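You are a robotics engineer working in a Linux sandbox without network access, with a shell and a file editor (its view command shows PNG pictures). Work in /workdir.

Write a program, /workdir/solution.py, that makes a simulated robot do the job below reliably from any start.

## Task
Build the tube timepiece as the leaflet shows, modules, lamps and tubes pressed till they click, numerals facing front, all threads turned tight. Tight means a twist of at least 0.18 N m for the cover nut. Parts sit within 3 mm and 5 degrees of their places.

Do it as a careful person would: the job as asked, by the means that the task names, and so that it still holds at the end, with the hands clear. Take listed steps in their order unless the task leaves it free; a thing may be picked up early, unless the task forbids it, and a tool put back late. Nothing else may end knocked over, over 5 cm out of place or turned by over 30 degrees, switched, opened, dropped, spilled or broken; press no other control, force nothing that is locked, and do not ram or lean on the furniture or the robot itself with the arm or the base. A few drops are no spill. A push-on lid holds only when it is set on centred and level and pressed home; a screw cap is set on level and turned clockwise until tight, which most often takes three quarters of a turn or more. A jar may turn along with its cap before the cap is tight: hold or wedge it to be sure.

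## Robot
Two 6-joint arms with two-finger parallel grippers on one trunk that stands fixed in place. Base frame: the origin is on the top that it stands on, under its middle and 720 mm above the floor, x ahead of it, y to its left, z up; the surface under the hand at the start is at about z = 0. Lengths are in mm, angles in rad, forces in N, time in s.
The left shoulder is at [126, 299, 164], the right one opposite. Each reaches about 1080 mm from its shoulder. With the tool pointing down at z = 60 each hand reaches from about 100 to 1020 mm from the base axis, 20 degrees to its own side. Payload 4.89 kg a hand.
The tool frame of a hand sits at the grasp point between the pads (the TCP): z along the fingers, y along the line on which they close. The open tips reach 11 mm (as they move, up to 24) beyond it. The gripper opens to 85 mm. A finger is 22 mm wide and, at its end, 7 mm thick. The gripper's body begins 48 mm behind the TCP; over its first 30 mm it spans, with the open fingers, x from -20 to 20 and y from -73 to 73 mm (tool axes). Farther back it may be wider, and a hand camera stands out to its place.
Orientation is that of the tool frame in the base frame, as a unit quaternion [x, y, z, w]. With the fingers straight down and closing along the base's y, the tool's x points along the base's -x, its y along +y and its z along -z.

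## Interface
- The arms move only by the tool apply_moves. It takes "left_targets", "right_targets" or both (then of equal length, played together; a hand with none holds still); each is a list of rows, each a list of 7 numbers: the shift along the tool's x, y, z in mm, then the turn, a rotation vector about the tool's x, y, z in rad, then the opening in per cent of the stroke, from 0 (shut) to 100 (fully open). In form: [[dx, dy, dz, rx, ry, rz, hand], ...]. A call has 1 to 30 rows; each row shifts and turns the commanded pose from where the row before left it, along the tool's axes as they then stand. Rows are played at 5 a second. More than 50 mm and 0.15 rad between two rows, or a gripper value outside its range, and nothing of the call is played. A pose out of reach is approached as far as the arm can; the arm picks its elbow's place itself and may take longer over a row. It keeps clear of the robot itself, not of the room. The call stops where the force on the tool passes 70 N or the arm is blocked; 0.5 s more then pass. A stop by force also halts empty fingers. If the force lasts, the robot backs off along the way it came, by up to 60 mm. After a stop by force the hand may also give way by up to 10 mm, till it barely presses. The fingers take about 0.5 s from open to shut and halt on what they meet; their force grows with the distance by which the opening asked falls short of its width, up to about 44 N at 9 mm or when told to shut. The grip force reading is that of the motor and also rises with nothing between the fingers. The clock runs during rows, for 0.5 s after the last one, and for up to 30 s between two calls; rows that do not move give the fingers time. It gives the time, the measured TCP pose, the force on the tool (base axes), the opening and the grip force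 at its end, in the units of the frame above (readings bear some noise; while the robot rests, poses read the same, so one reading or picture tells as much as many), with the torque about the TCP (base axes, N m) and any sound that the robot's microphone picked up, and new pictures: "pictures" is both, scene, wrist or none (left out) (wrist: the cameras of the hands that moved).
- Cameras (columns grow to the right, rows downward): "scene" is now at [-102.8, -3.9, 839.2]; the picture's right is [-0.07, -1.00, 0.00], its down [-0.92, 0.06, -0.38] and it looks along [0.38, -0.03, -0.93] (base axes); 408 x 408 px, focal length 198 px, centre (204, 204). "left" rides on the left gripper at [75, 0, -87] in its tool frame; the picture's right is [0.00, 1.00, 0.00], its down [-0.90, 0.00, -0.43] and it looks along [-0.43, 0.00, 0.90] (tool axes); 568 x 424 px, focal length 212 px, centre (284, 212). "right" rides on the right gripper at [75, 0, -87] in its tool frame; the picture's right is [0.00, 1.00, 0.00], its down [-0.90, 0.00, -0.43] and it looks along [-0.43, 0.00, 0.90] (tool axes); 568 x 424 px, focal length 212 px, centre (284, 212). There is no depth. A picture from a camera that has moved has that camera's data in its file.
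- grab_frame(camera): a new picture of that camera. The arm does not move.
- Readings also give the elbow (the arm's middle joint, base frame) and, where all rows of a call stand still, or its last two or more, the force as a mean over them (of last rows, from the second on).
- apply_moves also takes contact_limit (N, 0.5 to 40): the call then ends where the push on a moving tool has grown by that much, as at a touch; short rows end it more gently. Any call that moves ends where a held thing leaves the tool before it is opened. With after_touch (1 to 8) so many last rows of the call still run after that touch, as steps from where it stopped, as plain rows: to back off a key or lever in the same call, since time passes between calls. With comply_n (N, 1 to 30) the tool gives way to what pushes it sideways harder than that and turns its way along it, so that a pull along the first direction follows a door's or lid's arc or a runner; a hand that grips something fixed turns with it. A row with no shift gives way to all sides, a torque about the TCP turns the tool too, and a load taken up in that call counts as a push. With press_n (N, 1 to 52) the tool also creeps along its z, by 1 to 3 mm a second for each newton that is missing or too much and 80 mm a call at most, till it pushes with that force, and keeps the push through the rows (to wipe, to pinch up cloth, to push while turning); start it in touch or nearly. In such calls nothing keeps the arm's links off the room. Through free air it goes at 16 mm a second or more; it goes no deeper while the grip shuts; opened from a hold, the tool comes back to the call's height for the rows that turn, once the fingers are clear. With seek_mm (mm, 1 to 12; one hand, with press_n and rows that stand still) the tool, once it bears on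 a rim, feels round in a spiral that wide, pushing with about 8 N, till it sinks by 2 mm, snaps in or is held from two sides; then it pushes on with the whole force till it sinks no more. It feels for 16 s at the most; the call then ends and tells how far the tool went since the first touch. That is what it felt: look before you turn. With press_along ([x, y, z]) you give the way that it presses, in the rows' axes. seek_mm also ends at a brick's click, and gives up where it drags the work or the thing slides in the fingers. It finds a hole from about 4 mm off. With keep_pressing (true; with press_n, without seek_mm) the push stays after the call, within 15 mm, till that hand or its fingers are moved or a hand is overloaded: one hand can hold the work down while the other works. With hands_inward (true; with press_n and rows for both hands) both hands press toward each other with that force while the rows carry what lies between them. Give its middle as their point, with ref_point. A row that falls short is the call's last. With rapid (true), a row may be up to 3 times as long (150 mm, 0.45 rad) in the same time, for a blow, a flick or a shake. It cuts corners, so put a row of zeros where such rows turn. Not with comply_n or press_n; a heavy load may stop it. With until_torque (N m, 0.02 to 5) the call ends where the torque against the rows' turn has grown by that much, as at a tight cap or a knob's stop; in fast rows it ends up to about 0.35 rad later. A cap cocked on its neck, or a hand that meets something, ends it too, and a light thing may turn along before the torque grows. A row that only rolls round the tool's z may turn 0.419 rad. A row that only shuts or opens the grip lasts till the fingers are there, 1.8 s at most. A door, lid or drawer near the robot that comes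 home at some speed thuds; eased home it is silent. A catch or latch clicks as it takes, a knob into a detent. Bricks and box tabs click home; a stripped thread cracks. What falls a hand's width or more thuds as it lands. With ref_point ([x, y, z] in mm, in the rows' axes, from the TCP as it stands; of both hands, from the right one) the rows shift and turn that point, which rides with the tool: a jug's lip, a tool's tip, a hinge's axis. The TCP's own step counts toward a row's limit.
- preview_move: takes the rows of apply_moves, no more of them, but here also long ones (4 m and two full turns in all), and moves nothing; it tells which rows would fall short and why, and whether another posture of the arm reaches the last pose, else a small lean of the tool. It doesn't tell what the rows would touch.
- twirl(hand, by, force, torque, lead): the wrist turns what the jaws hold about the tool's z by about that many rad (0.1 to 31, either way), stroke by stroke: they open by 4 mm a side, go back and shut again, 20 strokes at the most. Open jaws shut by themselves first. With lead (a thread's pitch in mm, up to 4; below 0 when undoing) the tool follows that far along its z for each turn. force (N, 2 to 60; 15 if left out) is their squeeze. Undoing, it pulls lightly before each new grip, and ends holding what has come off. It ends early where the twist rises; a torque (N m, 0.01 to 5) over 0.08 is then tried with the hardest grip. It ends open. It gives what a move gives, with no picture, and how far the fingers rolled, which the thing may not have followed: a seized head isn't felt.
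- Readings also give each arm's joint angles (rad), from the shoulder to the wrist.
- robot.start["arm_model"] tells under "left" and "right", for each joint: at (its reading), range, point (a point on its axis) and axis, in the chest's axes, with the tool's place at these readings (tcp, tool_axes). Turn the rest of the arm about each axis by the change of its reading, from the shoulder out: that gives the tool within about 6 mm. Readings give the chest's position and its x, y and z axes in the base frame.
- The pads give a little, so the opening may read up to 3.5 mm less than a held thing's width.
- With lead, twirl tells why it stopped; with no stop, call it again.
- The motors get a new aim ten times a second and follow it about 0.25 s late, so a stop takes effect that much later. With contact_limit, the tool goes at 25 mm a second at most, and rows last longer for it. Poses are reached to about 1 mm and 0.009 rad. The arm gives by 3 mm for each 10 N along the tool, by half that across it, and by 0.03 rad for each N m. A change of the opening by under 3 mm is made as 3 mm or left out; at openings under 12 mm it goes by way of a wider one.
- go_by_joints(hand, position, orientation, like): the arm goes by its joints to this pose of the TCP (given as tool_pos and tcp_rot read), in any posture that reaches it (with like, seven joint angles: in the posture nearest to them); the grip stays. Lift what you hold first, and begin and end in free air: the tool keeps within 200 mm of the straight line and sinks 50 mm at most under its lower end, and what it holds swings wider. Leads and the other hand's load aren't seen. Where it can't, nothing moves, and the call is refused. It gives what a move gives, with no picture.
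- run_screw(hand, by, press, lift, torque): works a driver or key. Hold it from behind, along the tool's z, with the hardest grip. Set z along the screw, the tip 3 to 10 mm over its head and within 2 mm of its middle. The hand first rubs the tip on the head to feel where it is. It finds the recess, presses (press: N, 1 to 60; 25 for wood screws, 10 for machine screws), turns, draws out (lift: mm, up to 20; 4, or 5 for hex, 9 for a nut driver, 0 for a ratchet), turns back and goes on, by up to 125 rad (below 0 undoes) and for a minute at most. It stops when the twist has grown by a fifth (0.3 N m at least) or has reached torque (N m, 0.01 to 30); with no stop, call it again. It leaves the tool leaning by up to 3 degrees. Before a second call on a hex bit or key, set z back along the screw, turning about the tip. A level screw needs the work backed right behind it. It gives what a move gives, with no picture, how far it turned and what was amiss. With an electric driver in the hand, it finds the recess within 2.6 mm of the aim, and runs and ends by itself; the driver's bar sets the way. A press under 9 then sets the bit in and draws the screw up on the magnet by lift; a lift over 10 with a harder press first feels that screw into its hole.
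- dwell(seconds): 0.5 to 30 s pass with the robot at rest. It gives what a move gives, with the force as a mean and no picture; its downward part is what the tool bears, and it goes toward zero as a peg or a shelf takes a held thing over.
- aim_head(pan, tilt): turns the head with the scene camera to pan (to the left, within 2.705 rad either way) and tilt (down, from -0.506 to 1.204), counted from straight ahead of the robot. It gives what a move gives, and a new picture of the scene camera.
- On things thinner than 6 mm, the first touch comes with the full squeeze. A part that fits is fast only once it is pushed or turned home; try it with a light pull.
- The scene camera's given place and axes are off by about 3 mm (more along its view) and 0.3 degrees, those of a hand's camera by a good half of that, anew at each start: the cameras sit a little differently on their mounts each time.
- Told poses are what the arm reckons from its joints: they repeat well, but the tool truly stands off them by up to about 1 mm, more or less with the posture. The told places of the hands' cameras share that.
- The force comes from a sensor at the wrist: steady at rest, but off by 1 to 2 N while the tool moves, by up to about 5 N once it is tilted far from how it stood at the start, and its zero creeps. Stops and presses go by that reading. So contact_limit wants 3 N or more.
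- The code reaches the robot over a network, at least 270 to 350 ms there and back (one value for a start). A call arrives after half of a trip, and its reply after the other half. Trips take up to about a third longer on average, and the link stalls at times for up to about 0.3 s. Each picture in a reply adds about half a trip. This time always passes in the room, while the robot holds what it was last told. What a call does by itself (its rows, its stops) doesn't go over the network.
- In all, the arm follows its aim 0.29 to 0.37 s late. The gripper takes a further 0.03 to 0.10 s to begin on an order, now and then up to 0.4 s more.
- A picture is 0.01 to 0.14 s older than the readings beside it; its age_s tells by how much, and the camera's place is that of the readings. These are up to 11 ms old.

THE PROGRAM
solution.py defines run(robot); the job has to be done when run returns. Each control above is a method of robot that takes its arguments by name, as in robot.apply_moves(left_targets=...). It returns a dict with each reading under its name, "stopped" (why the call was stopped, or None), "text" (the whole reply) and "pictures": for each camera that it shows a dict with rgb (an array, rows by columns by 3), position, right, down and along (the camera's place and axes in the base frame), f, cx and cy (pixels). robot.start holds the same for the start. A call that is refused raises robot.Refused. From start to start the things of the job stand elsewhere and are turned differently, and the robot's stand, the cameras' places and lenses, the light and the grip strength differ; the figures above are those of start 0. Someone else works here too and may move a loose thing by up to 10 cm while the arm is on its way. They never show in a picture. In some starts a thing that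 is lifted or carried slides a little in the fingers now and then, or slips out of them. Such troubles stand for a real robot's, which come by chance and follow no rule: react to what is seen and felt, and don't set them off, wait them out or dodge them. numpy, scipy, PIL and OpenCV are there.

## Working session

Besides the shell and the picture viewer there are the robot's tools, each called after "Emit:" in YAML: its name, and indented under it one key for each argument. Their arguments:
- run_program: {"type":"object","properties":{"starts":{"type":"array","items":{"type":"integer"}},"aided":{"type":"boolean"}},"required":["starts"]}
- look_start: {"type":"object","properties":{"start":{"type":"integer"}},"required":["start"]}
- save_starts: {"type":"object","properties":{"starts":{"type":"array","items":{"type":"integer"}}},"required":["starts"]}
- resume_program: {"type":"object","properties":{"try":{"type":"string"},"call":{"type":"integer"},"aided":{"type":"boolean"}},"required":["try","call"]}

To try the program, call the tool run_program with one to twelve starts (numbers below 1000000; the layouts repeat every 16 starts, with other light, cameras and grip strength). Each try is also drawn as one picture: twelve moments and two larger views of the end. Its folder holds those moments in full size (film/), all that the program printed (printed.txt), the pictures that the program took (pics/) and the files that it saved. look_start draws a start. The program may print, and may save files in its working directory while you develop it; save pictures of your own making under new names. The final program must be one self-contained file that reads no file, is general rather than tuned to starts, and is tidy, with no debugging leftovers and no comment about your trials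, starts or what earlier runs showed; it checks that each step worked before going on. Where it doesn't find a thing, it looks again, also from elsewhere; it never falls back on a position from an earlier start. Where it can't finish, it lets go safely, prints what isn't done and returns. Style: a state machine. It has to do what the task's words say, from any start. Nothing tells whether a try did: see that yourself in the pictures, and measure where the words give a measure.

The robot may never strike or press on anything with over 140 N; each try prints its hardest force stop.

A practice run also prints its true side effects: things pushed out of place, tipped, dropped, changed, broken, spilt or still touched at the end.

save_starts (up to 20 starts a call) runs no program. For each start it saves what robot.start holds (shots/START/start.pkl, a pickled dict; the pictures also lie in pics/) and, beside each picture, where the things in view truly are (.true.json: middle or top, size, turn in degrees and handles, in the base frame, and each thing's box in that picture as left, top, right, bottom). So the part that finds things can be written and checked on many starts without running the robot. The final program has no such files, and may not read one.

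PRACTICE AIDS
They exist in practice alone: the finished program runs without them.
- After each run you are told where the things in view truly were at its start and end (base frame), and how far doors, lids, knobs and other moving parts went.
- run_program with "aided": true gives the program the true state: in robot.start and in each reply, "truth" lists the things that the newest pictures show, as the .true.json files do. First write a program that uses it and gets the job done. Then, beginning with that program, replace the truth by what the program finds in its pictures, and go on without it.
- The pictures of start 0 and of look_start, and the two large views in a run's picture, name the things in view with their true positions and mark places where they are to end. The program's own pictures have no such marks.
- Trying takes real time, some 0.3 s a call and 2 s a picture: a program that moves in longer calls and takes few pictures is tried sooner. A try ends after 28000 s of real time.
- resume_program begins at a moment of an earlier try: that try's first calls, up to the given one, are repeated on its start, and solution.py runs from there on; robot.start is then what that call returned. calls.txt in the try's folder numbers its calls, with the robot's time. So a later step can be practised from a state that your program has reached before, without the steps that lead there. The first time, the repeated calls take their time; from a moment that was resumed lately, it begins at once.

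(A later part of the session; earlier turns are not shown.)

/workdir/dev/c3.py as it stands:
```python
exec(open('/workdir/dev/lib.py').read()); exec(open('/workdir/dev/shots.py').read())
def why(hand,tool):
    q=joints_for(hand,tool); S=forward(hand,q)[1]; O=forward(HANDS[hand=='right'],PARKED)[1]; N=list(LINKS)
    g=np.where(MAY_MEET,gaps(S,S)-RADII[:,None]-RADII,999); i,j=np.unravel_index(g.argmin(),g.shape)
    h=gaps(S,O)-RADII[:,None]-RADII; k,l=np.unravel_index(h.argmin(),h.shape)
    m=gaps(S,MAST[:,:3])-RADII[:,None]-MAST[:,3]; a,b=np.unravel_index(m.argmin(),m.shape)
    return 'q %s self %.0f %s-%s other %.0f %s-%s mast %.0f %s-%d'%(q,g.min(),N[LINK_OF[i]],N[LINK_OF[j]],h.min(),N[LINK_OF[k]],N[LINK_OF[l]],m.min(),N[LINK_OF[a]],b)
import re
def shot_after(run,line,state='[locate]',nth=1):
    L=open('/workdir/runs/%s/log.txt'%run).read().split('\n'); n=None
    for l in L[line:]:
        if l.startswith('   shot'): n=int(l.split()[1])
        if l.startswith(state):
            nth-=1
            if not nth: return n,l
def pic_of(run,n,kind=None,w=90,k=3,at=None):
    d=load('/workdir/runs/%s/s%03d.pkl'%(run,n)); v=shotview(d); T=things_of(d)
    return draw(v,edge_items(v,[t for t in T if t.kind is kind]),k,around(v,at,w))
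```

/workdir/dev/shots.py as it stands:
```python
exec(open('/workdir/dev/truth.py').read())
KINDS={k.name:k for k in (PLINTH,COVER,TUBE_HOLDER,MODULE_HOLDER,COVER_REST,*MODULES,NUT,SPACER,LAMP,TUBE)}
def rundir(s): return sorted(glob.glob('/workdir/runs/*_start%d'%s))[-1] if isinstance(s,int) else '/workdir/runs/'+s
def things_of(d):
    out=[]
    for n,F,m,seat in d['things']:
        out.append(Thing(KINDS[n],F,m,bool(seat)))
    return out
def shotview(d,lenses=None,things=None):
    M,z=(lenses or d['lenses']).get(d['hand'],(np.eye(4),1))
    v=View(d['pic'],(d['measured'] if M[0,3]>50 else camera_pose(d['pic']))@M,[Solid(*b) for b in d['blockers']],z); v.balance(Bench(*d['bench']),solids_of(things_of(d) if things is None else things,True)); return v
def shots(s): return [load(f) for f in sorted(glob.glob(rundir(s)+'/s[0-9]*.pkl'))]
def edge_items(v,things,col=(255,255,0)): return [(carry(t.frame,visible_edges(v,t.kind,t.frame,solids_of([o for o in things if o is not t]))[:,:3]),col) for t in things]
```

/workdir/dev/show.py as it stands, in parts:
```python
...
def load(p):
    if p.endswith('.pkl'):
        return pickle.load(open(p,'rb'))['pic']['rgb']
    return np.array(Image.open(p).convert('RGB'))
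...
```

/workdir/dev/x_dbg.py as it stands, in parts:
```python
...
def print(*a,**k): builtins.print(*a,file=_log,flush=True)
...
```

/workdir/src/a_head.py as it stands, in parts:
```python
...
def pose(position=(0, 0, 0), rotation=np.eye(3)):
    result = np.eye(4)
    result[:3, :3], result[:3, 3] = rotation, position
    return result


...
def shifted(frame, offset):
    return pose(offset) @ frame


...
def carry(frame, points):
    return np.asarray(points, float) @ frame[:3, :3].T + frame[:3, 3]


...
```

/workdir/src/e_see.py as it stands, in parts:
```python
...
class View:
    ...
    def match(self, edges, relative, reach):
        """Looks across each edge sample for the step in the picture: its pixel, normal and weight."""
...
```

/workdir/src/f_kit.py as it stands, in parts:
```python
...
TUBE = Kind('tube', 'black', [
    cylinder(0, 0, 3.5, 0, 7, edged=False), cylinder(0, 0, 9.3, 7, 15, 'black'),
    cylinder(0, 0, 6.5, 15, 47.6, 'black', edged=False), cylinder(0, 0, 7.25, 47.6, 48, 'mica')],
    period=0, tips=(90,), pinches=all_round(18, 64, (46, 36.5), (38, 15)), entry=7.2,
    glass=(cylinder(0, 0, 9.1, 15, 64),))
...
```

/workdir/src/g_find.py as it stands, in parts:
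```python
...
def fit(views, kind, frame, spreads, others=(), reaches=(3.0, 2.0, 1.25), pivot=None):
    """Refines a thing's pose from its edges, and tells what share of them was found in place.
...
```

```bash
cd /workdir && cat src/i_chart.py; cat dev/x_dbg.py; cat dev/c7.py; cat dev/x_awk.py; ls -d *_start* 2>/dev/null | tail -5; ls
```

```text
class Chart:
    """What is known of the bench and of the things on it."""

    def __init__(self, bench):
        self.bench, self.things, self.floor = bench, [], TALLEST
        self.load = self.held = None

    def all_of(self, kind):
        return [thing for thing in self.things if thing.kind is kind]

    def loose(self, *kinds):
        return [thing for thing in self.apart_from() if thing.kind in kinds and not thing.seated]

    def apart_from(self, *things):
        return [thing for thing in self.things if thing not in things and thing is not self.load]

    @property
    def plinth(self):
        return self.all_of(PLINTH)[0]

    @property
    def load_points(self):
        """Points that fill the part in hand, in the tool's frame; None if the hand is empty."""
        return carry(self.held, self.load.kind.points) if self.load else None

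    def searches(self, views, *without):
        return [Search(view, self.bench, self.apart_from(*without)) for view in views]

    def judge(self, views, thing, free=False):
        return judge(self.searches(views, thing), thing.kind, thing.frame, solids_of(self.apart_from(thing)), free)

    def measure(self, host, view, afresh=False):
        """Brings the plinth or the holder, with all that sits on it, to where a view shows it, if it shows well.

        Afresh it is looked for all over the view. Else the holder goes by its holes, as shadows blur its outline.
        """
        solids = solids_of([thing for thing in self.things if thing is not host], glass=True)
        frame = upright(*host.frame[:2, 3], 0, yaw_of(host.frame))
        frame, share = (find_again(view, self.bench, host.kind, frame, solids) if afresh
                        else home_in([view], PLINTH if host.kind is PLINTH else HOLDER_HOLES, frame, LEVEL, solids))
        print('      host %.2f'%share,(frame-host.frame)[:3,3],'%.1f'%wrap(yaw_of(frame)-yaw_of(host.frame)),'afresh'*afresh)  #D
        if share > SURE:
            change, host.touched = frame @ inverse(host.frame), False
            for thing in self.things:
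                if thing is host or thing.seated and host.kind is PLINTH:
                    thing.frame = change @ thing.frame

    def free_slots(self, kind, *without):
        """The places in the holder in which no part of this kind is known to stand."""
        slots = [holder.frame @ pose(slot) for holder in self.all_of(TUBE_HOLDER) for slot in SLOTS[kind]]
        parts = [thing for thing in self.apart_from(*without) if thing.kind is kind]
        return [slot for slot in slots if all(distance(slot, part.frame) > 20 for part in parts)]

    def best_of(self, views, kind, frames):
        """The thing that comes of the rough pose that fits best, which is also tried further along its length."""
        searches, solids = self.searches(views), solids_of(self.apart_from())
        best = max((judge(searches, kind, frame, solids) for frame in frames), key=lambda thing: thing.merit)
        others = [judge(searches, kind, best.frame @ pose(x * X), solids) for x in (-26, -13, -5, 5, 13, 26)]
        return max(best, *others, key=lambda thing: thing.merit)

    def rests(self, cover):
        """Whether the cover is on its rest, or touches the bench or something on it without reaching into it."""
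        if lean_of(cover.frame) < 1.3 and abs(cover.frame[2, 3] - REST_TOP) < 3:
            if all(distance(rest.frame, cover.frame) < 60 for rest in self.all_of(COVER_REST)):
                return True
        points = carry(cover.frame, COVER.points)
        return -3.8 < np.minimum(Clutter(solids_of(self.apart_from())).distances(points), points[:, 2]).min() < 6

    def find_cover(self, views):
        """The cover: level on its rest or on the bench, or else aslant on whatever it has fallen on."""
        searches = self.searches(views)
        slabs = [find_slab(searches, COVER, self.bench, level) for level in (REST_TOP, 0)]
        covers = [self.best_of(views, COVER, [slab.frame for slab in slabs])]
        if not self.floor:
            slabs += [find_slab(searches, COVER, self.bench, level) for level in (24, 40)]
            tilts = [turn(Y, pitch) for pitch in (0, 14, -14)] + [turn(X, roll) for roll in (40, -40, 80, -80)]
            best = fit_dark(searches, [slab.frame @ tilt for slab in slabs for tilt in tilts])[0]
            covers += [judge(searches, COVER, frame, solids_of(self.apart_from()), free=True)
                       for frame in fit_dark(searches, [best @ pose(x * X) for x in (0, 13, -13, 26, -26)])[:2]]
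        cover = max(covers, key=lambda thing: thing.merit * self.rests(thing))
        for level in (0, REST_TOP):
            if lean_of(cover.frame) < 1.3 and abs(cover.frame[2, 3] - level) < 3:
                cover.frame = upright(*cover.frame[:2, 3], level, yaw_of(cover.frame))
        print('      cover %.2f'%cover.merit,cover.middle.round(),'y%.0f t%.0f'%(yaw_of(cover.frame),lean_of(cover.frame)))  #D
        return [cover] if cover.merit > 0.52 and self.rests(cover) else []

    def find_tube_holder(self, views):
        """The holder and its tubes. Each place counts as filled until a closer look shows otherwise."""
        rough = find_slab(self.searches(views), TUBE_HOLDER, self.bench).frame
        full = self.best_of(views, FULL_HOLDER, [rough, spun(rough, 180)])
        tubes = [Thing(TUBE, full.frame @ pose(slot)) for slot in SLOTS[TUBE]]
        return [replace(full, kind=TUBE_HOLDER), *tubes] if full.merit > SURE else []

    def find_module_holder(self, views):
        """The holder, from the modules that stand in it, or else from its own colour."""
        holders = [self.judge(views, Thing(MODULE_HOLDER, thing.frame @ inverse(pose(SLOTS[thing.kind][0]))))
                   for thing in self.loose(*MODULES) if abs(thing.frame[2, 3] - SUNK) < 1 and lean_of(thing.frame) < 5]
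        if holders:
            return [max(holders, key=lambda holder: holder.merit)]
        holder = self.best_of(views, MODULE_HOLDER, [find_slab(self.searches(views), MODULE_HOLDER, self.bench).frame])
        return [holder] if holder.merit > 0.55 else []

    def find(self, views, kind, near=None, within_mm=np.inf):
        """Things of a kind that the views show and that are not on the chart.

        Tubes are looked for outside of their holder only near a given place.
        """
        if kind is COVER:
            return self.find_cover(views)
        if kind is TUBE:
            tubes = [self.judge(views, Thing(TUBE, slot)) for slot in self.free_slots(TUBE)]
            tubes = [tube for tube in tubes if tube.merit > SURE]
            if tubes or near is None:
                return tubes
        return find_parts(views, self.bench, self.apart_from(), kind, near, within_mm)

    def revise(self, views):
        """Forgets the loose parts that the views show to be gone, and notes the missing things that they show."""
        for thing in self.loose(*KIT):
            if max(sight_of(view, thing, solids_of(self.apart_from(thing))) for view in views) > 0.5:
                if self.judge(views, thing).merit < FAINT:
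                    print(f'the {thing.kind.name} is no longer where it was')
                    self.things.remove(thing)
        if not self.all_of(TUBE_HOLDER):
            self.things += self.find_tube_holder(views)
        for kind in (COVER, TUBE, *MODULES, NUT, LAMP, SPACER):
            missing = KIT[kind] - len(self.all_of(kind))
            for thing in self.find(views, kind)[:missing] if missing else ():
                self.note(thing)

    def note(self, thing):
        """Puts a part on the chart, and with the cover its rest."""
        self.things.append(thing)
        if thing.kind is COVER and abs(thing.frame[2, 3] - REST_TOP) < 1 and not self.all_of(COVER_REST):
            self.things.append(Thing(COVER_REST, shifted(thing.frame, -REST_TOP * Z)))


import pickle, time, traceback
np.set_printoptions(precision=2, suppress=True, linewidth=200)
import builtins
_log=open('log.txt','w')
def print(*a,**k): builtins.print(*a,file=_log,flush=True)
def pack(solids): return [(s.frame,s.half,s.radius) for s in solids]
_shoot=Cell.shoot; _count=[0]; _last=[None]
def shoot(self):
    shot=_shoot(self); a=self.arm; c=self.chart
    pickle.dump(dict(hand=shot.hand,pic=shot.picture,blockers=pack(shot.blockers),aim=a.aim,measured=a.measured,truth=_truth[0],gap=a.gap,lenses=self.lenses,taken=_builder[0].taken,pinch=_builder[0].grasp and _builder[0].grasp.pinch.point,bench=(c.bench.far,c.bench.left),things=[(t.kind.name,t.frame,t.merit,t.seated) for t in c.things],load=c.load and c.things.index(c.load),held=c.held,t=a.reply['time_s']),open('s%03d.pkl'%_count[0],'wb'))
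    print('   shot',_count[0],shot.hand,'t',a.reply['time_s'],a.aim[:3,3],'yaw %.0f lean %.0f'%(yaw_of(a.aim@DOWN),lean_of(a.aim@DOWN)),flush=True); _count[0]+=1
    if _truth[0] and c.load:
        F=a.measured@_builder[0].taken; mid=carry(F,c.load.kind.middle); name=_names[c.load.kind]
        T=sorted([t for t in _truth[0] if t['name']==name],key=lambda t:np.linalg.norm(t['centre']-mid))
        if T: t=T[0]; print('      TRUE',name,'off(tool)',((t['centre']-mid)@a.measured[:3,:3]).round(1),'dyaw %.0f'%wrap(t['yaw']-yaw_of(F)),'tilt %s/%.0f'%(t['tilt'],lean_of(F)))
        else: print('      TRUE none')
    return shot
Cell.shoot=shoot
_states=open('states.pkl','wb'); _raw=open('raw.pkl','wb')
_KINDS={k.name:k for k in list(globals().values()) if isinstance(k,Kind)}
def _plain(o,memo):
    if isinstance(o,Kind): return ('#kind',o.name)
    if isinstance(o,Spy): return ('#robot',)
    if type(o).__name__ in ('Builder','Cell','Arm','Chart','Bench','Thing','Grasp','Pinch'):
        if id(o) in memo: return ('#ref',id(o))
        memo[id(o)]=1
        return ('#obj',id(o),type(o).__name__,{k:_plain(v,memo) for k,v in vars(o).items()})
    if isinstance(o,dict): return {k:_plain(v,memo) for k,v in o.items() if k not in('pictures','truth','text','arm_model')}
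    if isinstance(o,(list,tuple)): return type(o)(_plain(v,memo) for v in o)
    return o
def _revive(o,memo,robot):
    if isinstance(o,tuple) and o and isinstance(o[0],str) and o[0][0]=='#':
        if o[0]=='#kind': return _KINDS[o[1]]
        if o[0]=='#robot': return robot
        if o[0]=='#ref': return memo[o[1]]
        r=memo[o[1]]=object.__new__(globals()[o[2]]); r.__dict__.update({k:_revive(v,memo,robot) for k,v in o[3].items()}); return r
    if isinstance(o,dict): return {k:_revive(v,memo,robot) for k,v in o.items()}
    if isinstance(o,(list,tuple)): return type(o)(_revive(v,memo,robot) for v in o)
    return o
def _trace(name):
    f=getattr(Builder,name)
    def g(self):
        t0=time.process_time()
        pickle.dump((_calls[0],name,_plain(self,{})),_states); _states.flush()
        if 'STOP' in globals() and STOP(self,name): print('STOP'); self.open=[]; return None
        try: return f(self)
        finally:
            th=self.thing; x=''
            if name in('survey',): x='; '.join('%s %s y%.0f t%.0f m%.2f'%(t.kind.name[:8],t.frame[:3,3].round(),yaw_of(t.frame),lean_of(t.frame),t.merit) for t in self.chart.things)
            if name in('locate','read_tube'): x='%s %s y%.0f t%.0f m%.2f'%(th.kind.name,th.frame[:3,3],yaw_of(th.frame),lean_of(th.frame),th.merit)
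            if name[:4]=='plan' and self.grasp and self.open: G=self.grasp; x='%s seat %s cost %.0f lean %.0f/%.0f open %.0f'%(G.hand,self.seat,G.cost,lean_of(th.frame@inverse(G.held)@DOWN),lean_of(self.place@inverse(G.held)@DOWN),G.opening)
            if name not in('choose','bring','align','set_in','release','press_home','fetch','face_front'): print('['+name+']','t',self.arm.reply['time_s'],'call',_calls[0],'cpu %.1f'%(time.process_time()-t0),x)
    g.__name__=name; setattr(Builder,name,g)
for _n in 'prepare survey plan_drag drag choose search locate read_tube plan plan_detour plan_turn plan_rough plan_anew fetch slide take back_out bring align press_board set_down set_in press_home face_front screw release check recover review lay_aside stand_up'.split(): _trace(_n)
_calls=[0]; _truth=[None]; _builder=[None]
_names={SUPPLY:'supply module',CONTROLLER:'controller module',TIMEKEEPER:'timekeeper module',SPACER:'cover spacer',COVER:'clock cover',NUT:'cover nut',LAMP:'dot lamp',TUBE:'digit tube'}
class Spy:
    def __init__(s,r): s.r=r; s.start=r.start; s.Refused=r.Refused
    def __getattr__(s,n):
        def f(**k):
            _calls[0]+=1
            try: rep=getattr(s.r,n)(**k); t=rep['text']
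            except s.Refused as e:
                pickle.dump((_calls[0],n,k,{'text':'REFUSED %s'%e}),_raw); print('      ! REFUSED',n,_calls[0],e); raise
            pickle.dump((_calls[0],n,k,{a:b for a,b in rep.items() if a not in('pictures','truth')}),_raw); _raw.flush()
            if n!='preview_move' and (rep.get('stopped') and 'force on the tool changed' not in rep['stopped'] or 'heard' in t): print('      !',n,_calls[0],rep.get('stopped'),re.findall(r'heard: (.*)',t))
            if k.get('pictures') and rep.get('truth'): _truth[0]=rep['truth']['things'] if isinstance(rep['truth'],dict) and 'things' in rep['truth'] else rep['truth']
            return rep
        return f
def run(robot):
    if 'SNAP' not in globals(): _builder[0]=Builder(Spy(robot))
    try:
        if 'SNAP' in globals():
            call,name,plain=pickle.loads(__import__('base64').b64decode(SNAP)); b=_builder[0]=_revive(plain,{},Spy(robot)); _calls[0]=call
            if 'patch' in globals(): name=patch(b) or name
            b.prepare,first=(lambda: (b.__dict__.pop('prepare'),getattr(b,name))[1]),None
        _builder[0].run()
    except Exception: print(traceback.format_exc()[-2500:]); builtins.print(traceback.format_exc()[-200:])
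exec(open('/workdir/dev/c3.py').read())
import time, pickle
_src=open('/workdir/dev/x_dbg.py').read()
class Spy: pass
exec(_src[_src.index('_KINDS='):_src.index('def _trace')])
def states(run):
    f=open('/workdir/runs/%s/states.pkl'%run,'rb'); out=[]
    try:
        while True: out.append(pickle.load(f))
    except EOFError: return out
def builder(run,call,name=None):
    s=next(s for s in states(run) if s[0]>=call and (name is None or s[1]==name))
    b=_revive(s[2],{},None); return b

# harness: first drags the plinth to where a seat is out of reach
_plan_drag=Builder.plan_drag; _done=[0]
def plan_drag(self):
    if _done[0]: return _plan_drag(self)
    _done[0]=1; plinth=self.thing=self.chart.plinth; F=plinth.frame; rng=np.random.default_rng(int(abs(F[0,3])*100))
    planners=self.planners(); robot=Clutter(robot_solids(dict.fromkeys(HANDS, PARKED))); cl=Clutter(solids_of(self.chart.apart_from(plinth),glass=True))
    for k in range(4000):
        s=min(1,0.3+k/300); G=shifted(spun(F,rng.uniform(-70,70)*s),(rng.uniform(-110,30)*s,rng.uniform(-150,150)*s,0))
        if robot.distances(carry(G,PLINTH.points)).min()<24 or G[0,3]<85: continue
        if min(min(c.distances(carry(f,PLINTH.points)).min() for c in (robot,cl)) for f in straight(F,G,25,12))<10: continue
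        if reach_cost(planners,G)<np.inf or not self.choose_grasp(None,[(0,G)]): continue
        print('HARNESS to',G[:2,3],yaw_of(G),'from',F[:2,3],yaw_of(F)); self.drag(); builtins.print('harness put the plinth at',plinth.frame[:2,3].round(),round(yaw_of(plinth.frame))); break
    else: builtins.print('no awkward place')
    return self.plan_drag
Builder.plan_drag=plan_drag
bak
dev
lg.sh
lg2.sh
mk.sh
pics
runs
shots
sm.sh
solution.py
src
start0
view
```

```bash
cd /workdir && ls runs | tr '\n' ' ' | tail -c 900; echo; grep -n "shot 9[6-9] \|shot 10[0-9] \|shot 11[0-9] " runs/068_start170/log.txt | head -3; awk '/shot 97 /,/shot 116 /' runs/068_start170/log.txt | cut -c1-170 | grep -v "host " | head -120
```

```text
061_start2 061_start26 061_start3 061_start5 061_start6 061_start7 061_start9 062_start1 062_start12 062_start2 062_start26 062_start3 062_start5 062_start6 062_start9 063_start129 063_start130 063_start131 063_start132 063_start133 063_start134 063_start135 063_start136 063_start137 063_start138 063_start139 063_start140 064_start141 064_start142 064_start143 064_start144 064_start145 064_start146 064_start147 064_start148 064_start152 064_start154 064_start155 064_start156 065_start157 065_start158 065_start159 065_start160 065_start161 065_start162 065_start163 065_start164 065_start165 065_start166 065_start167 065_start168 066_start11 066_start13 066_start15 066_start2 066_start5 066_start8 067_start169 067_start170 067_start171 067_start172 067_start173 067_start174 067_start175 067_start176 067_start177 067_start178 067_start179 067_start180 068_start170 068_start172 068_start175 
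452:   shot 96 left t 1537.1 [190. 227. 104.] yaw -143 lean 0
463:   shot 97 left t 1575.5 [168. 745. 105.] yaw -30 lean 15
467:   shot 98 left t 1584.6 [204. 724. 123.] yaw 98 lean 0
   shot 97 left t 1575.5 [168. 745. 105.] yaw -30 lean 15
      mark 1.32 at -97
[read_tube] t 1575.5 call 749 cpu 0.5 tube [204.36 723.75   7.  ] y-97 t0 m0.00
[plan] t 1575.5 call 749 cpu 0.5 left seat 12 cost 15 lean 0/0 open 31
   shot 98 left t 1584.6 [204. 724. 123.] yaw 98 lean 0
      hover 0.8598342369070326 [-0.47 -0.04  0.  ] 1.2074182697257333e-06
      weight 0.8
[take] t 1594.0 call 760 cpu 0.0 
   shot 99 left t 1607.7 [165. 223. 147.] yaw -158 lean 0
      load 0.53 0.37 [-5.59  0.51  0.01] [-0.  -0.2 -0. ] gap 17.2
   shot 100 left t 1613.2 [169. 226. 103.] yaw -158 lean 0
      load 0.44 0.39 [0.44 0.58 0.03] [-0. -0.  0.] gap 17.2
      miss 0.49 [175.05 243.79   1.08] 7.02
   shot 101 left t 1617.2 [168. 226. 104.] yaw -158 lean 0
      load 0.48 0.41 [0.16 0.72 0.04] [-0. -0.  0.] gap 17.2
      miss 0.53 [175.3  243.85   1.03] 7.08
   shot 102 left t 1621.2 [169. 226. 104.] yaw -158 lean 0
      load 0.56 0.39 [0.32 0.9  2.5 ] [ 0.  0. -0.] gap 17.2
      miss 0.29 [175.55 243.78   0.94] 7.05
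      ! apply_moves 777 None ['pop']
      peck 0 touch 5.9 height 6.0 [0.7 0.2 2.6] ['pop'] [-0.3   2.37]
   shot 103 left t 1638.9 [169. 226. 105.] yaw -158 lean 0
      load 0.40 0.41 [1.24 0.28 0.08] [-0. -0. -0.] gap 17.2
      miss 1.18 [175.13 243.59   0.87] 7.04
   shot 104 left t 1642.9 [168. 225. 103.] yaw -158 lean 0
      load 0.50 0.41 [-0.75  0.28  2.5 ] [-0.  -0.1 -0. ] gap 17.2
      miss 2.22 [175.11 243.77   0.92] 7.08
   shot 105 left t 1646.9 [170. 226. 105.] yaw -158 lean 0
      load 0.38 0.39 [-0.3   0.62 -0.01] [-0.  -0.1 -0. ] gap 17.2
      miss 0.29 [175.31 243.89   0.87] 7.07
      peck 1 touch 9.7 height 9.8 [0.9 0.9 2.1] [] [-0.07  2.25]
   shot 106 left t 1664.8 [170. 226. 105.] yaw -158 lean 1
      load 0.49 0.40 [-0.54  0.33 -0.03] [-0. -0.  0.] gap 17.2
      miss 0.59 [175.12 243.6    0.93] 7.03
   shot 107 left t 1668.8 [170. 226. 105.] yaw -158 lean 0
      load 0.50 0.40 [-0.72  0.53 -0.01] [-0. -0. -0.] gap 17.2
      miss 0.30 [175.31 243.76   0.86] 7.10
      peck 2 touch 7.2 height 7.0 [-0.7  0.3  3. ] [] [-0.06  2.51]
   shot 108 left t 1686.8 [170. 227. 105.] yaw -158 lean 0
      load 0.46 0.40 [-0.33  0.34 -0.04] [-0.   0.1  0. ] gap 17.2
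      miss 0.56 [175.16 243.83   0.67] 7.00
   shot 109 left t 1690.7 [170. 227. 105.] yaw -158 lean 0
      load 0.43 0.40 [-0.3   0.38 -0.03] [-0.  0.  0.] gap 17.2
      miss 0.40 [175.22 243.87   0.85] 6.99
      peck 3 touch 7.5 height 7.3 [-0.2  1.2  2.7] [] [-0.05  3.37]
   shot 110 left t 1710.1 [169. 226. 148.] yaw -158 lean 0
      load 0.53 0.38 [-0.99 -0.02 -0.04] [ 0.  -0.1 -0. ] gap 17.2
   shot 111 left t 1715.6 [170. 227. 105.] yaw -158 lean 0
      load 0.48 0.40 [0.26 0.47 0.03] [-0. -0.  0.] gap 17.2
      miss 0.22 [175.33 243.79   0.95] 7.12
      peck 4 touch 7.3 height 7.0 [-0.8  0.7  5.7] [] [-0.29  3.6 ]
   shot 112 left t 1735.0 [169. 226. 105.] yaw -158 lean 0
      load 0.47 0.40 [0.49 0.61 0.04] [-0. -0. -0.] gap 17.2
      miss 0.59 [175.25 243.83   1.07] 7.02
   shot 113 left t 1739.0 [168. 226. 105.] yaw -158 lean 1
      load 0.41 0.41 [0.47 0.36 0.02] [-0.  0. -0.] gap 17.2
      miss 0.78 [175.41 243.87   0.9 ] 7.17
   shot 114 left t 1743.2 [169. 226. 105.] yaw -158 lean 0
      load 0.54 0.39 [2.55 1.03 0.02] [-0. -0. -0.] gap 17.2
      miss 2.52 [175.26 244.16   1.  ] 7.08
   shot 115 left t 1747.2 [166. 226. 105.] yaw -158 lean 1
      load 0.44 0.43 [0.29 0.17 0.03] [-0. -0. -0.] gap 17.2
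      miss 2.32 [174.99 244.05   0.5 ] 7.11
      peck 5 touch 7.6 height 7.8 [-0.6 -0.1  3.5] [] [-3.54  2.17]
   shot 116 left t 1766.0 [169. 226. 105.] yaw -158 lean 0
```

```bash
cd /workdir && cat > dev/v1.py <<'E'
import re,glob,os,numpy as np
n=0; out=[]
for f in sorted(glob.glob('runs/0[4-6]*/log.txt')):
    L=open(f).read().split('\n'); run=f.split('/')[1]
    cur=None; kind=None
    for i,l in enumerate(L):
        m=re.match(r'\[(read_tube|locate)\].*cpu \S+ (\w+)',l)
        if m: kind=m[2]
        m=re.match(r'\[plan\w*\].* seat (\S+)',l)
        if m: seat=m[1]
        if l.startswith('[take]'): cur=[]; out.append((run,kind,seat,cur))
        m=re.match(r'\s+shot (\d+)',l)
        if m: shot=int(m[1]); true=None
        m=re.match(r'\s+TRUE .*off\(tool\) \[(.*?)\]',l)
        if m: true=m[1]
        m=re.match(r'\s+load (\S+) (\S+) \[(.*?)\]',l)
        if m and cur is not None: cur.append(('L',shot,float(m[1]),np.array(m[3].split(),float),true))
        m=re.match(r'\s+peck (\d+) touch (\S+) height (\S+)',l)
        if m and cur is not None: cur.append(('P',int(m[1]),float(m[2]),float(m[3])))
T=[o for o in out if o[1]=='tube' and o[2]!='None' and o[3]]
print(len(T),'tube takes; with truth',sum(any(e[0]=='L' and e[4] for e in o[3]) for o in T))
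for run,kind,seat,ev in T:
    if any(e[0]=='L' and np.abs(e[3]).max()>1.9 for e in ev):
        s=' '.join(('%d:%.2f%s%s'%(e[1],e[2],'(%.1f,%.1f)'%(e[3][0],e[3][2]) if np.abs(e[3]).max()>1.9 else '', ' T[%s]'%' '.join(e[4].split()) if e[4] and np.abs(e[3]).max()>1.9 else '')) if e[0]=='L' else 'P(%.1f>%.1f)'%e[2:] for e in ev[:9])
        print(run,seat,s[:170])
E
python3 dev/v1.py | tail -70
```

```text
443 tube takes; with truth 250
046_start40 15 81:0.69(-4.2,-0.2) T[-0.2 -0.1 -0.6] 82:0.43 83:0.44 P(6.6>6.6) 84:0.47 85:0.59(-5.3,-0.7) T[0.8 0.9 0.5] 86:0.54 87:0.49 P(7.0>7.1)
046_start42 11 102:0.63(-4.4,-0.2) T[-0. 0.1 -0.2] 103:0.59(4.5,0.2) T[1.3 -0.1 -0.1] 104:0.75(4.8,0.2) T[1.2 -0.6 0.5] 105:0.70(4.7,0.2) T[1.5 -0.5 0.4] P(0.9>0.9)
046_start45 13 103:0.64(-4.4,-0.2) T[0.3 -0. -0.] 104:0.72(4.4,0.3) T[1.4 -0.4 0.5] 105:0.62(4.8,0.2) T[1. -0.2 0.1] 106:0.70(4.9,0.2) T[1.2 -0.2 0.1] P(1.6>1.6)
051_start100 10 92:0.55(-4.2,-0.2) T[-0.7 -0.2 -0.2] 93:0.62 P(8.0>8.2) 94:0.55 95:0.54 P(7.4>7.4) 96:0.53 P(10.9>6.4) 97:0.36
051_start103 10 79:0.49(-3.9,-0.2) T[-0.4 0.1 0.5] 80:0.43 P(7.8>7.3) 81:0.43 82:0.43 P(7.4>7.4) 83:0.41 84:0.54(4.1,0.2) T[0.2 -0.1 -0.2] 85:0.58(4.4,0.2) T[0.6 -0.2 0.3]
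051_start105 10 78:0.65(-4.3,-0.3) T[-0.2 0.3 -0.6] 79:0.46 80:0.46 P(7.4>7.8) 81:0.49 82:0.44 P(6.6>6.6) 83:0.50 P(7.8>7.6)
052_start104 14 104:0.38(2.0,0.1) T[-0. -0.2 3.] 105:0.46 106:0.45 107:0.48 P(9.8>7.9) 108:0.47 109:0.52 P(6.9>3.4)
058_start113 13 96:0.43(2.0,0.1) T[0. 0.4 2.4] 97:0.61 P(7.7>4.0)
063_start133 11 89:0.46(0.4,2.5) 90:0.66 P(1.2>1.2)
063_start137 15 79:0.66(-0.6,-4.5) 80:0.59(0.9,4.6) 81:0.67(1.1,4.5) 82:0.67(1.1,4.5) P(1.2>1.2)
063_start137 11 94:0.46(0.7,2.5) 95:0.65 P(1.1>1.1)
064_start145 11 102:0.38(2.0,0.1) 103:0.51 104:0.61 P(6.5>2.9)
066_start15 11 98:0.52 99:0.62 100:0.65 P(10.8>10.8) 101:0.68(2.0,0.1) T[1.4 -0.3 1.5] 102:0.65(2.0,0.1) T[1.8 -0.6 1.5] P(2.3>2.3)
066_start2 10 83:0.73(-1.1,4.5) T[0.2 -0.5 2.3] 84:0.59 P(0.3>0.3)
066_start5 15 84:0.64(-1.3,-4.6) T[0.1 -0.1 -0.3] 85:0.60(0.8,4.5) T[1.3 -0.1 4.5] 86:0.62(0.9,4.5) T[1. 0.4 4.5] P(4.7>1.4)
068_start170 12 99:0.53(-5.6,0.0) 100:0.44 101:0.48 102:0.56(0.3,2.5) P(5.9>6.0) 103:0.40 104:0.50(-0.8,2.5) 105:0.38 P(9.7>9.8)
```

```bash
cd /workdir && cat > dev/v2.py <<'E'
import re,glob,pickle,numpy as np
exec(open('/workdir/dev/c7.py').read())
# true pose of the load in the tool frame through each hold; print the jumps
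rows=[]
for run in sorted(glob.glob('runs/0[4-6]*')):
    try: L=open(run+'/log.txt').read().split('\n')
    except: continue
    if not any('TRUE' in l for l in L): continue
    first=False; prev=None
    for l in L:
        if l.startswith('[take]'): first=True
        m=re.match(r'\s+shot (\d+) \w+ t \S+ \[.*?\] yaw \S+ lean (\d+)',l)
        if m: shot=int(m[1]); lean=int(m[2])
        m=re.match(r'\s+TRUE (.*) off\(tool\) \[(.*?)\] dyaw (\S+) tilt (\S+)',l)
        if m and first:
            first=False; v=np.array(m[2].split(),float)
            if np.abs(v).max()>1.7 and np.abs(v).max()<15: rows.append((m[1],run[5:],shot,v,lean,m[4]))
for r in sorted(rows,key=lambda r:r[0]): print(r[0][:12],r[1],r[2],r[3],'lean',r[4],r[5])
E
python3 dev/v2.py | awk '{print}' | grep -v "clock cover" | head -70
```

```text
controller m 045_start29 21 [ 0.9 -0.9 -1.8] lean 1 2/1
controller m 045_start30 21 [-0.8 -1.9 -0.8] lean 0 0/0
controller m 051_start101 22 [-0.5 -0.6  2.5] lean 0 0/0
controller m 051_start105 23 [ 0.6 -1.  -2. ] lean 2 2/1
controller m 052_start102 22 [-0.1 -1.3  2.4] lean 1 0/0
controller m 052_start104 20 [ 0.2 -0.6  2. ] lean 1 1/1
controller m 058_start119 21 [-0.6 -1.   1.8] lean 0 0/0
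controller m 059_start7 21 [-1.  -2.1  0. ] lean 0 0/0
controller m 061_start7 21 [-0.2 -1.9 -1.6] lean 1 1/0
cover nut 046_start33 55 [-0.2 -0.2 -4.4] lean 0 0/0
cover nut 052_start104 64 [-0.5  0.6 -2.7] lean 0 0/0
cover nut 052_start109 50 [ 2.7 -0.3 -0.2] lean 0 0/0
cover nut 052_start109 57 [ 2.7  0.1 -0.4] lean 0 0/0
cover nut 052_start109 111 [ 2.7 -0.4 -0.4] lean 0 0/0
cover nut 058_start120 61 [ 0.2  0.6 -2.7] lean 0 0/0
cover nut 058_start122 66 [-0.1 -0.1 -2.6] lean 0 0/0
cover spacer 052_start109 31 [ 3.2  0.2 -0.2] lean 1 0/0
cover spacer 058_start118 40 [-1.9 -0.1 -0.3] lean 1 1/1
cover spacer 062_start6 32 [ 0.4  0.8 -2.3] lean 1 1/1
digit tube 046_start34 128 [ 1.2  0.2 -4.2] lean 0 0/0
digit tube 051_start107 110 [-0.2 -0.1  1.9] lean 0 0/0
digit tube 052_start104 104 [-0.  -0.2  3. ] lean 0 0/0
digit tube 052_start109 148 [ 3.3 -0.1 -0.2] lean 0 0/0
digit tube 052_start109 153 [ 1.8 -0.1 -0.3] lean 0 0/0
digit tube 052_start109 158 [ 2.  -0.2 -0.1] lean 0 1/1
digit tube 052_start109 164 [2.5 0.2 0.1] lean 0 0/0
digit tube 058_start113 96 [0.  0.4 2.4] lean 0 0/0
digit tube 058_start118 99 [-0.7  0.4  2.2] lean 0 0/0
digit tube 058_start122 97 [-0.2  0.   2.2] lean 0 0/0
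digit tube 066_start15 98 [0.4 0.1 4.4] lean 0 1/0
digit tube 066_start2 83 [ 0.2 -0.5  2.3] lean 6 1/1
dot lamp 045_start20 83 [-0.4 -0.  -2. ] lean 28 0/1
dot lamp 045_start27 90 [-0.5  0.2 -1.8] lean 1 1/1
dot lamp 051_start101 70 [ 0.1 -0.6 -1.8] lean 0 1/1
dot lamp 051_start105 74 [-0.3  0.6 -2. ] lean 1 1/1
dot lamp 051_start107 89 [-1.8  0.1 -1. ] lean 1 1/1
dot lamp 052_start100 68 [-0.3  0.  -1.8] lean 1 1/1
dot lamp 052_start100 97 [-0.  -0.5 -1.8] lean 1 1/1
dot lamp 052_start102 71 [ 0.8  0.  -2. ] lean 1 1/1
dot lamp 052_start104 74 [ 0.2 -0.4 -1.9] lean 1 1/1
dot lamp 052_start96 75 [-0.1 -0.3 -1.8] lean 1 0/1
dot lamp 058_start121 66 [-0.2 -0.5 -2. ] lean 1 2/1
dot lamp 058_start125 69 [-0.1 -0.2 -1.8] lean 1 0/1
supply modul 045_start28 15 [-3.4 -0.  -0.9] lean 1 1/1
supply modul 046_start40 15 [-2.9  0.6 -1.6] lean 2 2/1
supply modul 050_start90 28 [-3.5  0.4 -1.7] lean 0 1/1
supply modul 058_start113 15 [-0.1 -0.1 -2.3] lean 11 2/1
supply modul 062_start2 15 [ 2.7 -0.3 -1.7] lean 1 1/1
supply modul 062_start9 15 [-1.9  0.5 -1. ] lean 1 1/1
timekeeper m 046_start40 25 [-0.6  0.1 -1.9] lean 1 1/0
timekeeper m 051_start100 28 [-0.5 -0.  -2. ] lean 1 1/1
timekeeper m 051_start107 28 [ 0.5 -0.2 -1.8] lean 1 0/0
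timekeeper m 052_start97 30 [ 0.9 -0.1 -1.9] lean 1 2/1
timekeeper m 058_start113 30 [ 0.3 -0.1 -1.8] lean 1 1/1
timekeeper m 059_start12 33 [ 0.1 -0.1 -1.8] lean 1 0/1
timekeeper m 061_start7 26 [ 0.1 -1.3 -2. ] lean 0 0/0
```

```bash
cd /workdir && cat > dev/v3.py <<'E'
import re,glob,numpy as np,collections
W=collections.defaultdict(list)
for f in sorted(glob.glob('runs/0[4-6]*/log.txt')):
    kind=None
    for l in open(f):
        m=re.match(r'\[(read_tube|locate)\].*cpu \S+ (\w+)',l)
        if m: kind=m[2]
        m=re.match(r'\s+weight (\S+)',l)
        if m: W[kind].append((float(m[1]),f[5:-8]))
for k,v in W.items():
    a=np.array([x[0] for x in v]); print(k,len(a),np.percentile(a,[0,5,50,95,99,100]).round(1),[x for x in sorted(v)[-5:] if x[0]>1.4])
E
python3 dev/v3.py; grep -l "jams\|does not get tight\|came off its stud" runs/*/log.txt runs/*/printed.txt 2>/dev/null | head -20; grep -c "back_out" runs/0[4-6]*/log.txt | grep -v ":0" | head -20; sed -n 770,780p runs/068_start170/calls.txt | cut -c1-200
```

```text
supply 132 [-0.2  0.1  0.6  1.6  1.8  2.2] [(1.7, '052_start96'), (1.7, '059_start10'), (1.7, '064_start146'), (1.9, '059_start4'), (2.2, '051_start99')]
controller 122 [-0.2  0.1  0.7  1.4  1.9  2. ] [(1.5, '066_start2'), (1.7, '061_start12'), (1.7, '061_start3'), (1.9, '063_start139'), (2.0, '052_start97')]
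timekeeper 115 [-0.5  0.   0.6  1.4  1.7  1.8] [(1.5, '051_start96'), (1.5, '064_start155'), (1.7, '066_start15'), (1.7, '066_start2'), (1.8, '045_start26')]
spacer 233 [-0.8 -0.1  0.7  1.5  1.9  2.5] [(1.7, '066_start15'), (1.8, '058_start113'), (1.9, '059_start3'), (1.9, '064_start146'), (2.5, '059_start11')]
cover 159 [-0.3  0.2  0.8  1.6  2.5  4. ] [(2.0, '059_start4'), (2.0, '066_start15'), (2.1, '059_start9'), (3.1, '059_start10'), (4.0, '062_start6')]
nut 184 [-0.6 -0.1  0.7  1.5  5.2  6.2] [(1.6, '052_start111'), (1.6, '058_start125'), (5.1, '052_start109'), (5.8, '052_start109'), (6.2, '052_start109')]
lamp 168 [-0.8 -0.1  0.6  1.3  1.5  1.7] [(1.5, '058_start125'), (1.5, '064_start148'), (1.7, '052_start96')]
tube 486 [-1.9  0.   0.7  1.5  5.1  5.5] [(5.2, '051_start100'), (5.2, '051_start100'), (5.4, '051_start100'), (5.4, '051_start100'), (5.5, '051_start100')]
runs/052_start109/log.txt
runs/067_start175/printed.txt
runs/051_start100/log.txt:3
runs/051_start106/log.txt:1
runs/052_start109/log.txt:1
runs/058_start122/log.txt:1
runs/059_start10/log.txt:1
runs/061_start7/log.txt:1
runs/062_start2/log.txt:1
runs/063_start138/log.txt:1
runs/064_start144/log.txt:1
770 1616.0 s go_by_joints
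771 1617.2 s apply_moves
772 1618.8 s apply_moves
773 1620.0 s go_by_joints
774 1621.2 s apply_moves
775 1623.6 s apply_moves
776 1625.6 s apply_moves
777 1628.2 s apply_moves
778 1632.4 s apply_moves
779 1633.8 s apply_moves
780 1635.4 s apply_moves
```

```bash
cd /workdir && grep -n -B14 -A12 "jams\|does not get tight\|came off its stud" runs/052_start109/log.txt | cut -c1-150 | grep -v "host \|TRUE" | head -50; grep -h "check " runs/06[3-8]*/log.txt | grep " z " | awk '{print $2, $4}' | sort | uniq -c | awk '{s[$3]+=$1} END{for(k in s) printf "%s:%s ", k, s[k]}'; echo; grep -h "  stroke " runs/06[3-8]*/log.txt | awk '{print $2}' | sort -n | uniq -c | tr '\n' ' '
```

```text
325-      stroke 300 height 3.6 [ 1.3 -0.4  0.5] 0.03
326-      stroke 300 height 5.1 [ 3.3 -1.   3.7] 0.02
327-      stroke 300 height 6.5 [ 1.8 -0.9  3.5] 0.03
328-      stroke 300 height 6.5 [ 0.7 -0.6  3.9] 0.03
329-      stroke 300 height 6.5 [ 0.7 -0.9  2.7] 0.01
330-      stroke 300 height 6.4 [ 0.8 -0.5  5.9] 0.03
331-      stroke 300 height 6.5 [ 0.6 -1.1  3.5] 0.01
332-      stroke 300 height 6.5 [0.5 0.  3.6] 0.0
333-      stroke 300 height 6.5 [ 0.4 -0.9  3.9] 0.02
334-      stroke 300 height 6.6 [ 0.1 -0.6  4.6] 0.03
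335-      stroke 300 height 6.6 [0.5 0.1 3.5] 0.01
336-      stroke 300 height 6.7 [ 1.1 -0.8  3.4] 0.02
337-      stroke 300 height 6.7 [ 1.1 -0.8  3.9] 0.03
338-[screw] t 1060.2 call 487 cpu 0.3 
339:screw: the nut does not get tight
340-[recover] t 1060.2 call 487 cpu 0.0 
341-[back_out] t 1063.6 call 489 cpu 0.0 
342-   shot 61 left t 1067.1 [216. -10.  84.] yaw 111 lean 0
344-      load 0.21 0.79 [ 0.83 -0.68  0.02] [-0. -0.  0.] gap 26.5
346-      miss 4.69 [215.38 109.4    0.35] 79.69
347-   shot 62 left t 1071.2 [211. -12.  82.] yaw 110 lean 0
349-      load 0.32 0.80 [ 1.22 -0.4   0.05] [-0. -0.  0.] gap 26.5
351-      miss 0.81 [215.38 109.4    0.35] 79.69
0.4:7 -0.0:4 1.0:4 0.5:9 -0.1:14 0.6:7 1.1:4 0.7:5 -0.2:18 1.3:2 -0.3:13 0.8:5 8.7:1 1.4:2 -0.4:6 0.9:2 1.5:3 -0.5:5 -1.0:1 1.6:2 -0.6:1 -0.7:3 0.0:8 -0.8:2 1.9:1 4.7:1 0.1:12 0.2:15 0.3:8 
      9 225      16 255      15 270     427 300 
```

```bash
cd /workdir && sed -n 1,60p dev/c3.py | cut -c1-220; grep -n "def shotview\|def things_of\|def load\|def save" dev/*.py | head
```

```text
exec(open('/workdir/dev/lib.py').read()); exec(open('/workdir/dev/shots.py').read())
def why(hand,tool):
    q=joints_for(hand,tool); S=forward(hand,q)[1]; O=forward(HANDS[hand=='right'],PARKED)[1]; N=list(LINKS)
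    g=np.where(MAY_MEET,gaps(S,S)-RADII[:,None]-RADII,999); i,j=np.unravel_index(g.argmin(),g.shape)
    h=gaps(S,O)-RADII[:,None]-RADII; k,l=np.unravel_index(h.argmin(),h.shape)
    m=gaps(S,MAST[:,:3])-RADII[:,None]-MAST[:,3]; a,b=np.unravel_index(m.argmin(),m.shape)
    return 'q %s self %.0f %s-%s other %.0f %s-%s mast %.0f %s-%d'%(q,g.min(),N[LINK_OF[i]],N[LINK_OF[j]],h.min(),N[LINK_OF[k]],N[LINK_OF[l]],m.min(),N[LINK_OF[a]],b)
import re
def shot_after(run,line,state='[locate]',nth=1):
    L=open('/workdir/runs/%s/log.txt'%run).read().split('\n'); n=None
    for l in L[line:]:
        if l.startswith('   shot'): n=int(l.split()[1])
        if l.startswith(state):
            nth-=1
            if not nth: return n,l
def pic_of(run,n,kind=None,w=90,k=3,at=None):
    d=load('/workdir/runs/%s/s%03d.pkl'%(run,n)); v=shotview(d); T=things_of(d)
    return draw(v,edge_items(v,[t for t in T if t.kind is kind]),k,around(v,at,w))
dev/geo.py:21:def save(name,im): cv2.imwrite('/workdir/view/'+name+'.png',np.ascontiguousarray(im[...,::-1]))
dev/lib.py:4:def save(name,im): cv2.imwrite('/workdir/view/'+name+'.png',np.ascontiguousarray(np.clip(im,0,255).astype(np.uint8)[...,::-1]))
dev/lib.py:6:def load(p): return pickle.load(open(p,'rb'))
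dev/shots.py:4:def things_of(d):
dev/shots.py:9:def shotview(d,lenses=None,things=None):
dev/show.py:3:def load(p):
```

```bash
cd /workdir && cat dev/shots.py | head -16 | cut -c1-240; cat > dev/v4.py <<'E'
exec(open('/workdir/dev/c7.py').read())
import glob,sys
DEBUG=False
out=[]
for run in sorted(glob.glob('runs/0[5-6]*'))[int(sys.argv[1])::2]:
    try: L=open(run+'/log.txt').read().split('\n')
    except: continue
    kind=None; first=False
    for l in L:
        m=re.match(r'\[(read_tube|locate)\].*cpu \S+ (\w+)',l)
        if m: kind=m[2]
        m=re.match(r'\[plan\w*\].* seat (\S+)',l)
        if m: seat=m[1]
        if l.startswith('[take]'): first=True; taken=None; pecked=False
        if l.startswith('      peck'): pecked=True
        m=re.match(r'\s+shot (\d+)',l)
        if m: shot=int(m[1])
        if l.startswith('      load') and kind=='tube' and seat!='None' and not pecked:
            d=load(run+'/s%03d.pkl'%shot)
            if d['load'] is None or d.get('pinch') is None: continue
            if first: taken=d['taken']
            tool=d['measured']; F=tool@taken; mid=carry(F,TUBE.middle); true=None
            if d['truth']:
                T=sorted([t for t in d['truth'] if t['name']=='digit tube'],key=lambda t:np.linalg.norm(t['centre']-mid))
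                if T: true=(T[0]['centre']-mid)@tool[:3,:3]
            v=shotview(d); pivot=pose(carry(F,d['pinch']),tool[:3,:3]); res=[]
            for s in (0,2.5,4.5):
                G,share=fit([v],TUBE,shifted(F,-s*F[:3,2]),(0.8,0.5,0.2,0.1,0.3,0),pivot=pivot)
                res.append((share,(carry(G,TUBE.middle)-mid)@tool[:3,:3]))
            out.append((run[5:],shot,first,true,res)); first=False
pickle.dump(out,open('dev/v4_%s.pkl'%sys.argv[1],'wb')); print(len(out))
E
(python3 dev/v4.py 0 & python3 dev/v4.py 1; wait) 2>&1 | tail -5
```

```text
exec(open('/workdir/dev/truth.py').read())
KINDS={k.name:k for k in (PLINTH,COVER,TUBE_HOLDER,MODULE_HOLDER,COVER_REST,*MODULES,NUT,SPACER,LAMP,TUBE)}
def rundir(s): return sorted(glob.glob('/workdir/runs/*_start%d'%s))[-1] if isinstance(s,int) else '/workdir/runs/'+s
def things_of(d):
    out=[]
    for n,F,m,seat in d['things']:
        out.append(Thing(KINDS[n],F,m,bool(seat)))
    return out
def shotview(d,lenses=None,things=None):
    M,z=(lenses or d['lenses']).get(d['hand'],(np.eye(4),1))
    v=View(d['pic'],(d['measured'] if M[0,3]>50 else camera_pose(d['pic']))@M,[Solid(*b) for b in d['blockers']],z); v.balance(Bench(*d['bench']),solids_of(things_of(d) if things is None else things,True)); return v
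def shots(s): return [load(f) for f in sorted(glob.glob(rundir(s)+'/s[0-9]*.pkl'))]
def edge_items(v,things,col=(255,255,0)): return [(carry(t.frame,visible_edges(v,t.kind,t.frame,solids_of([o for o in things if o is not t]))[:,:3]),col) for t in things]
444
453
```

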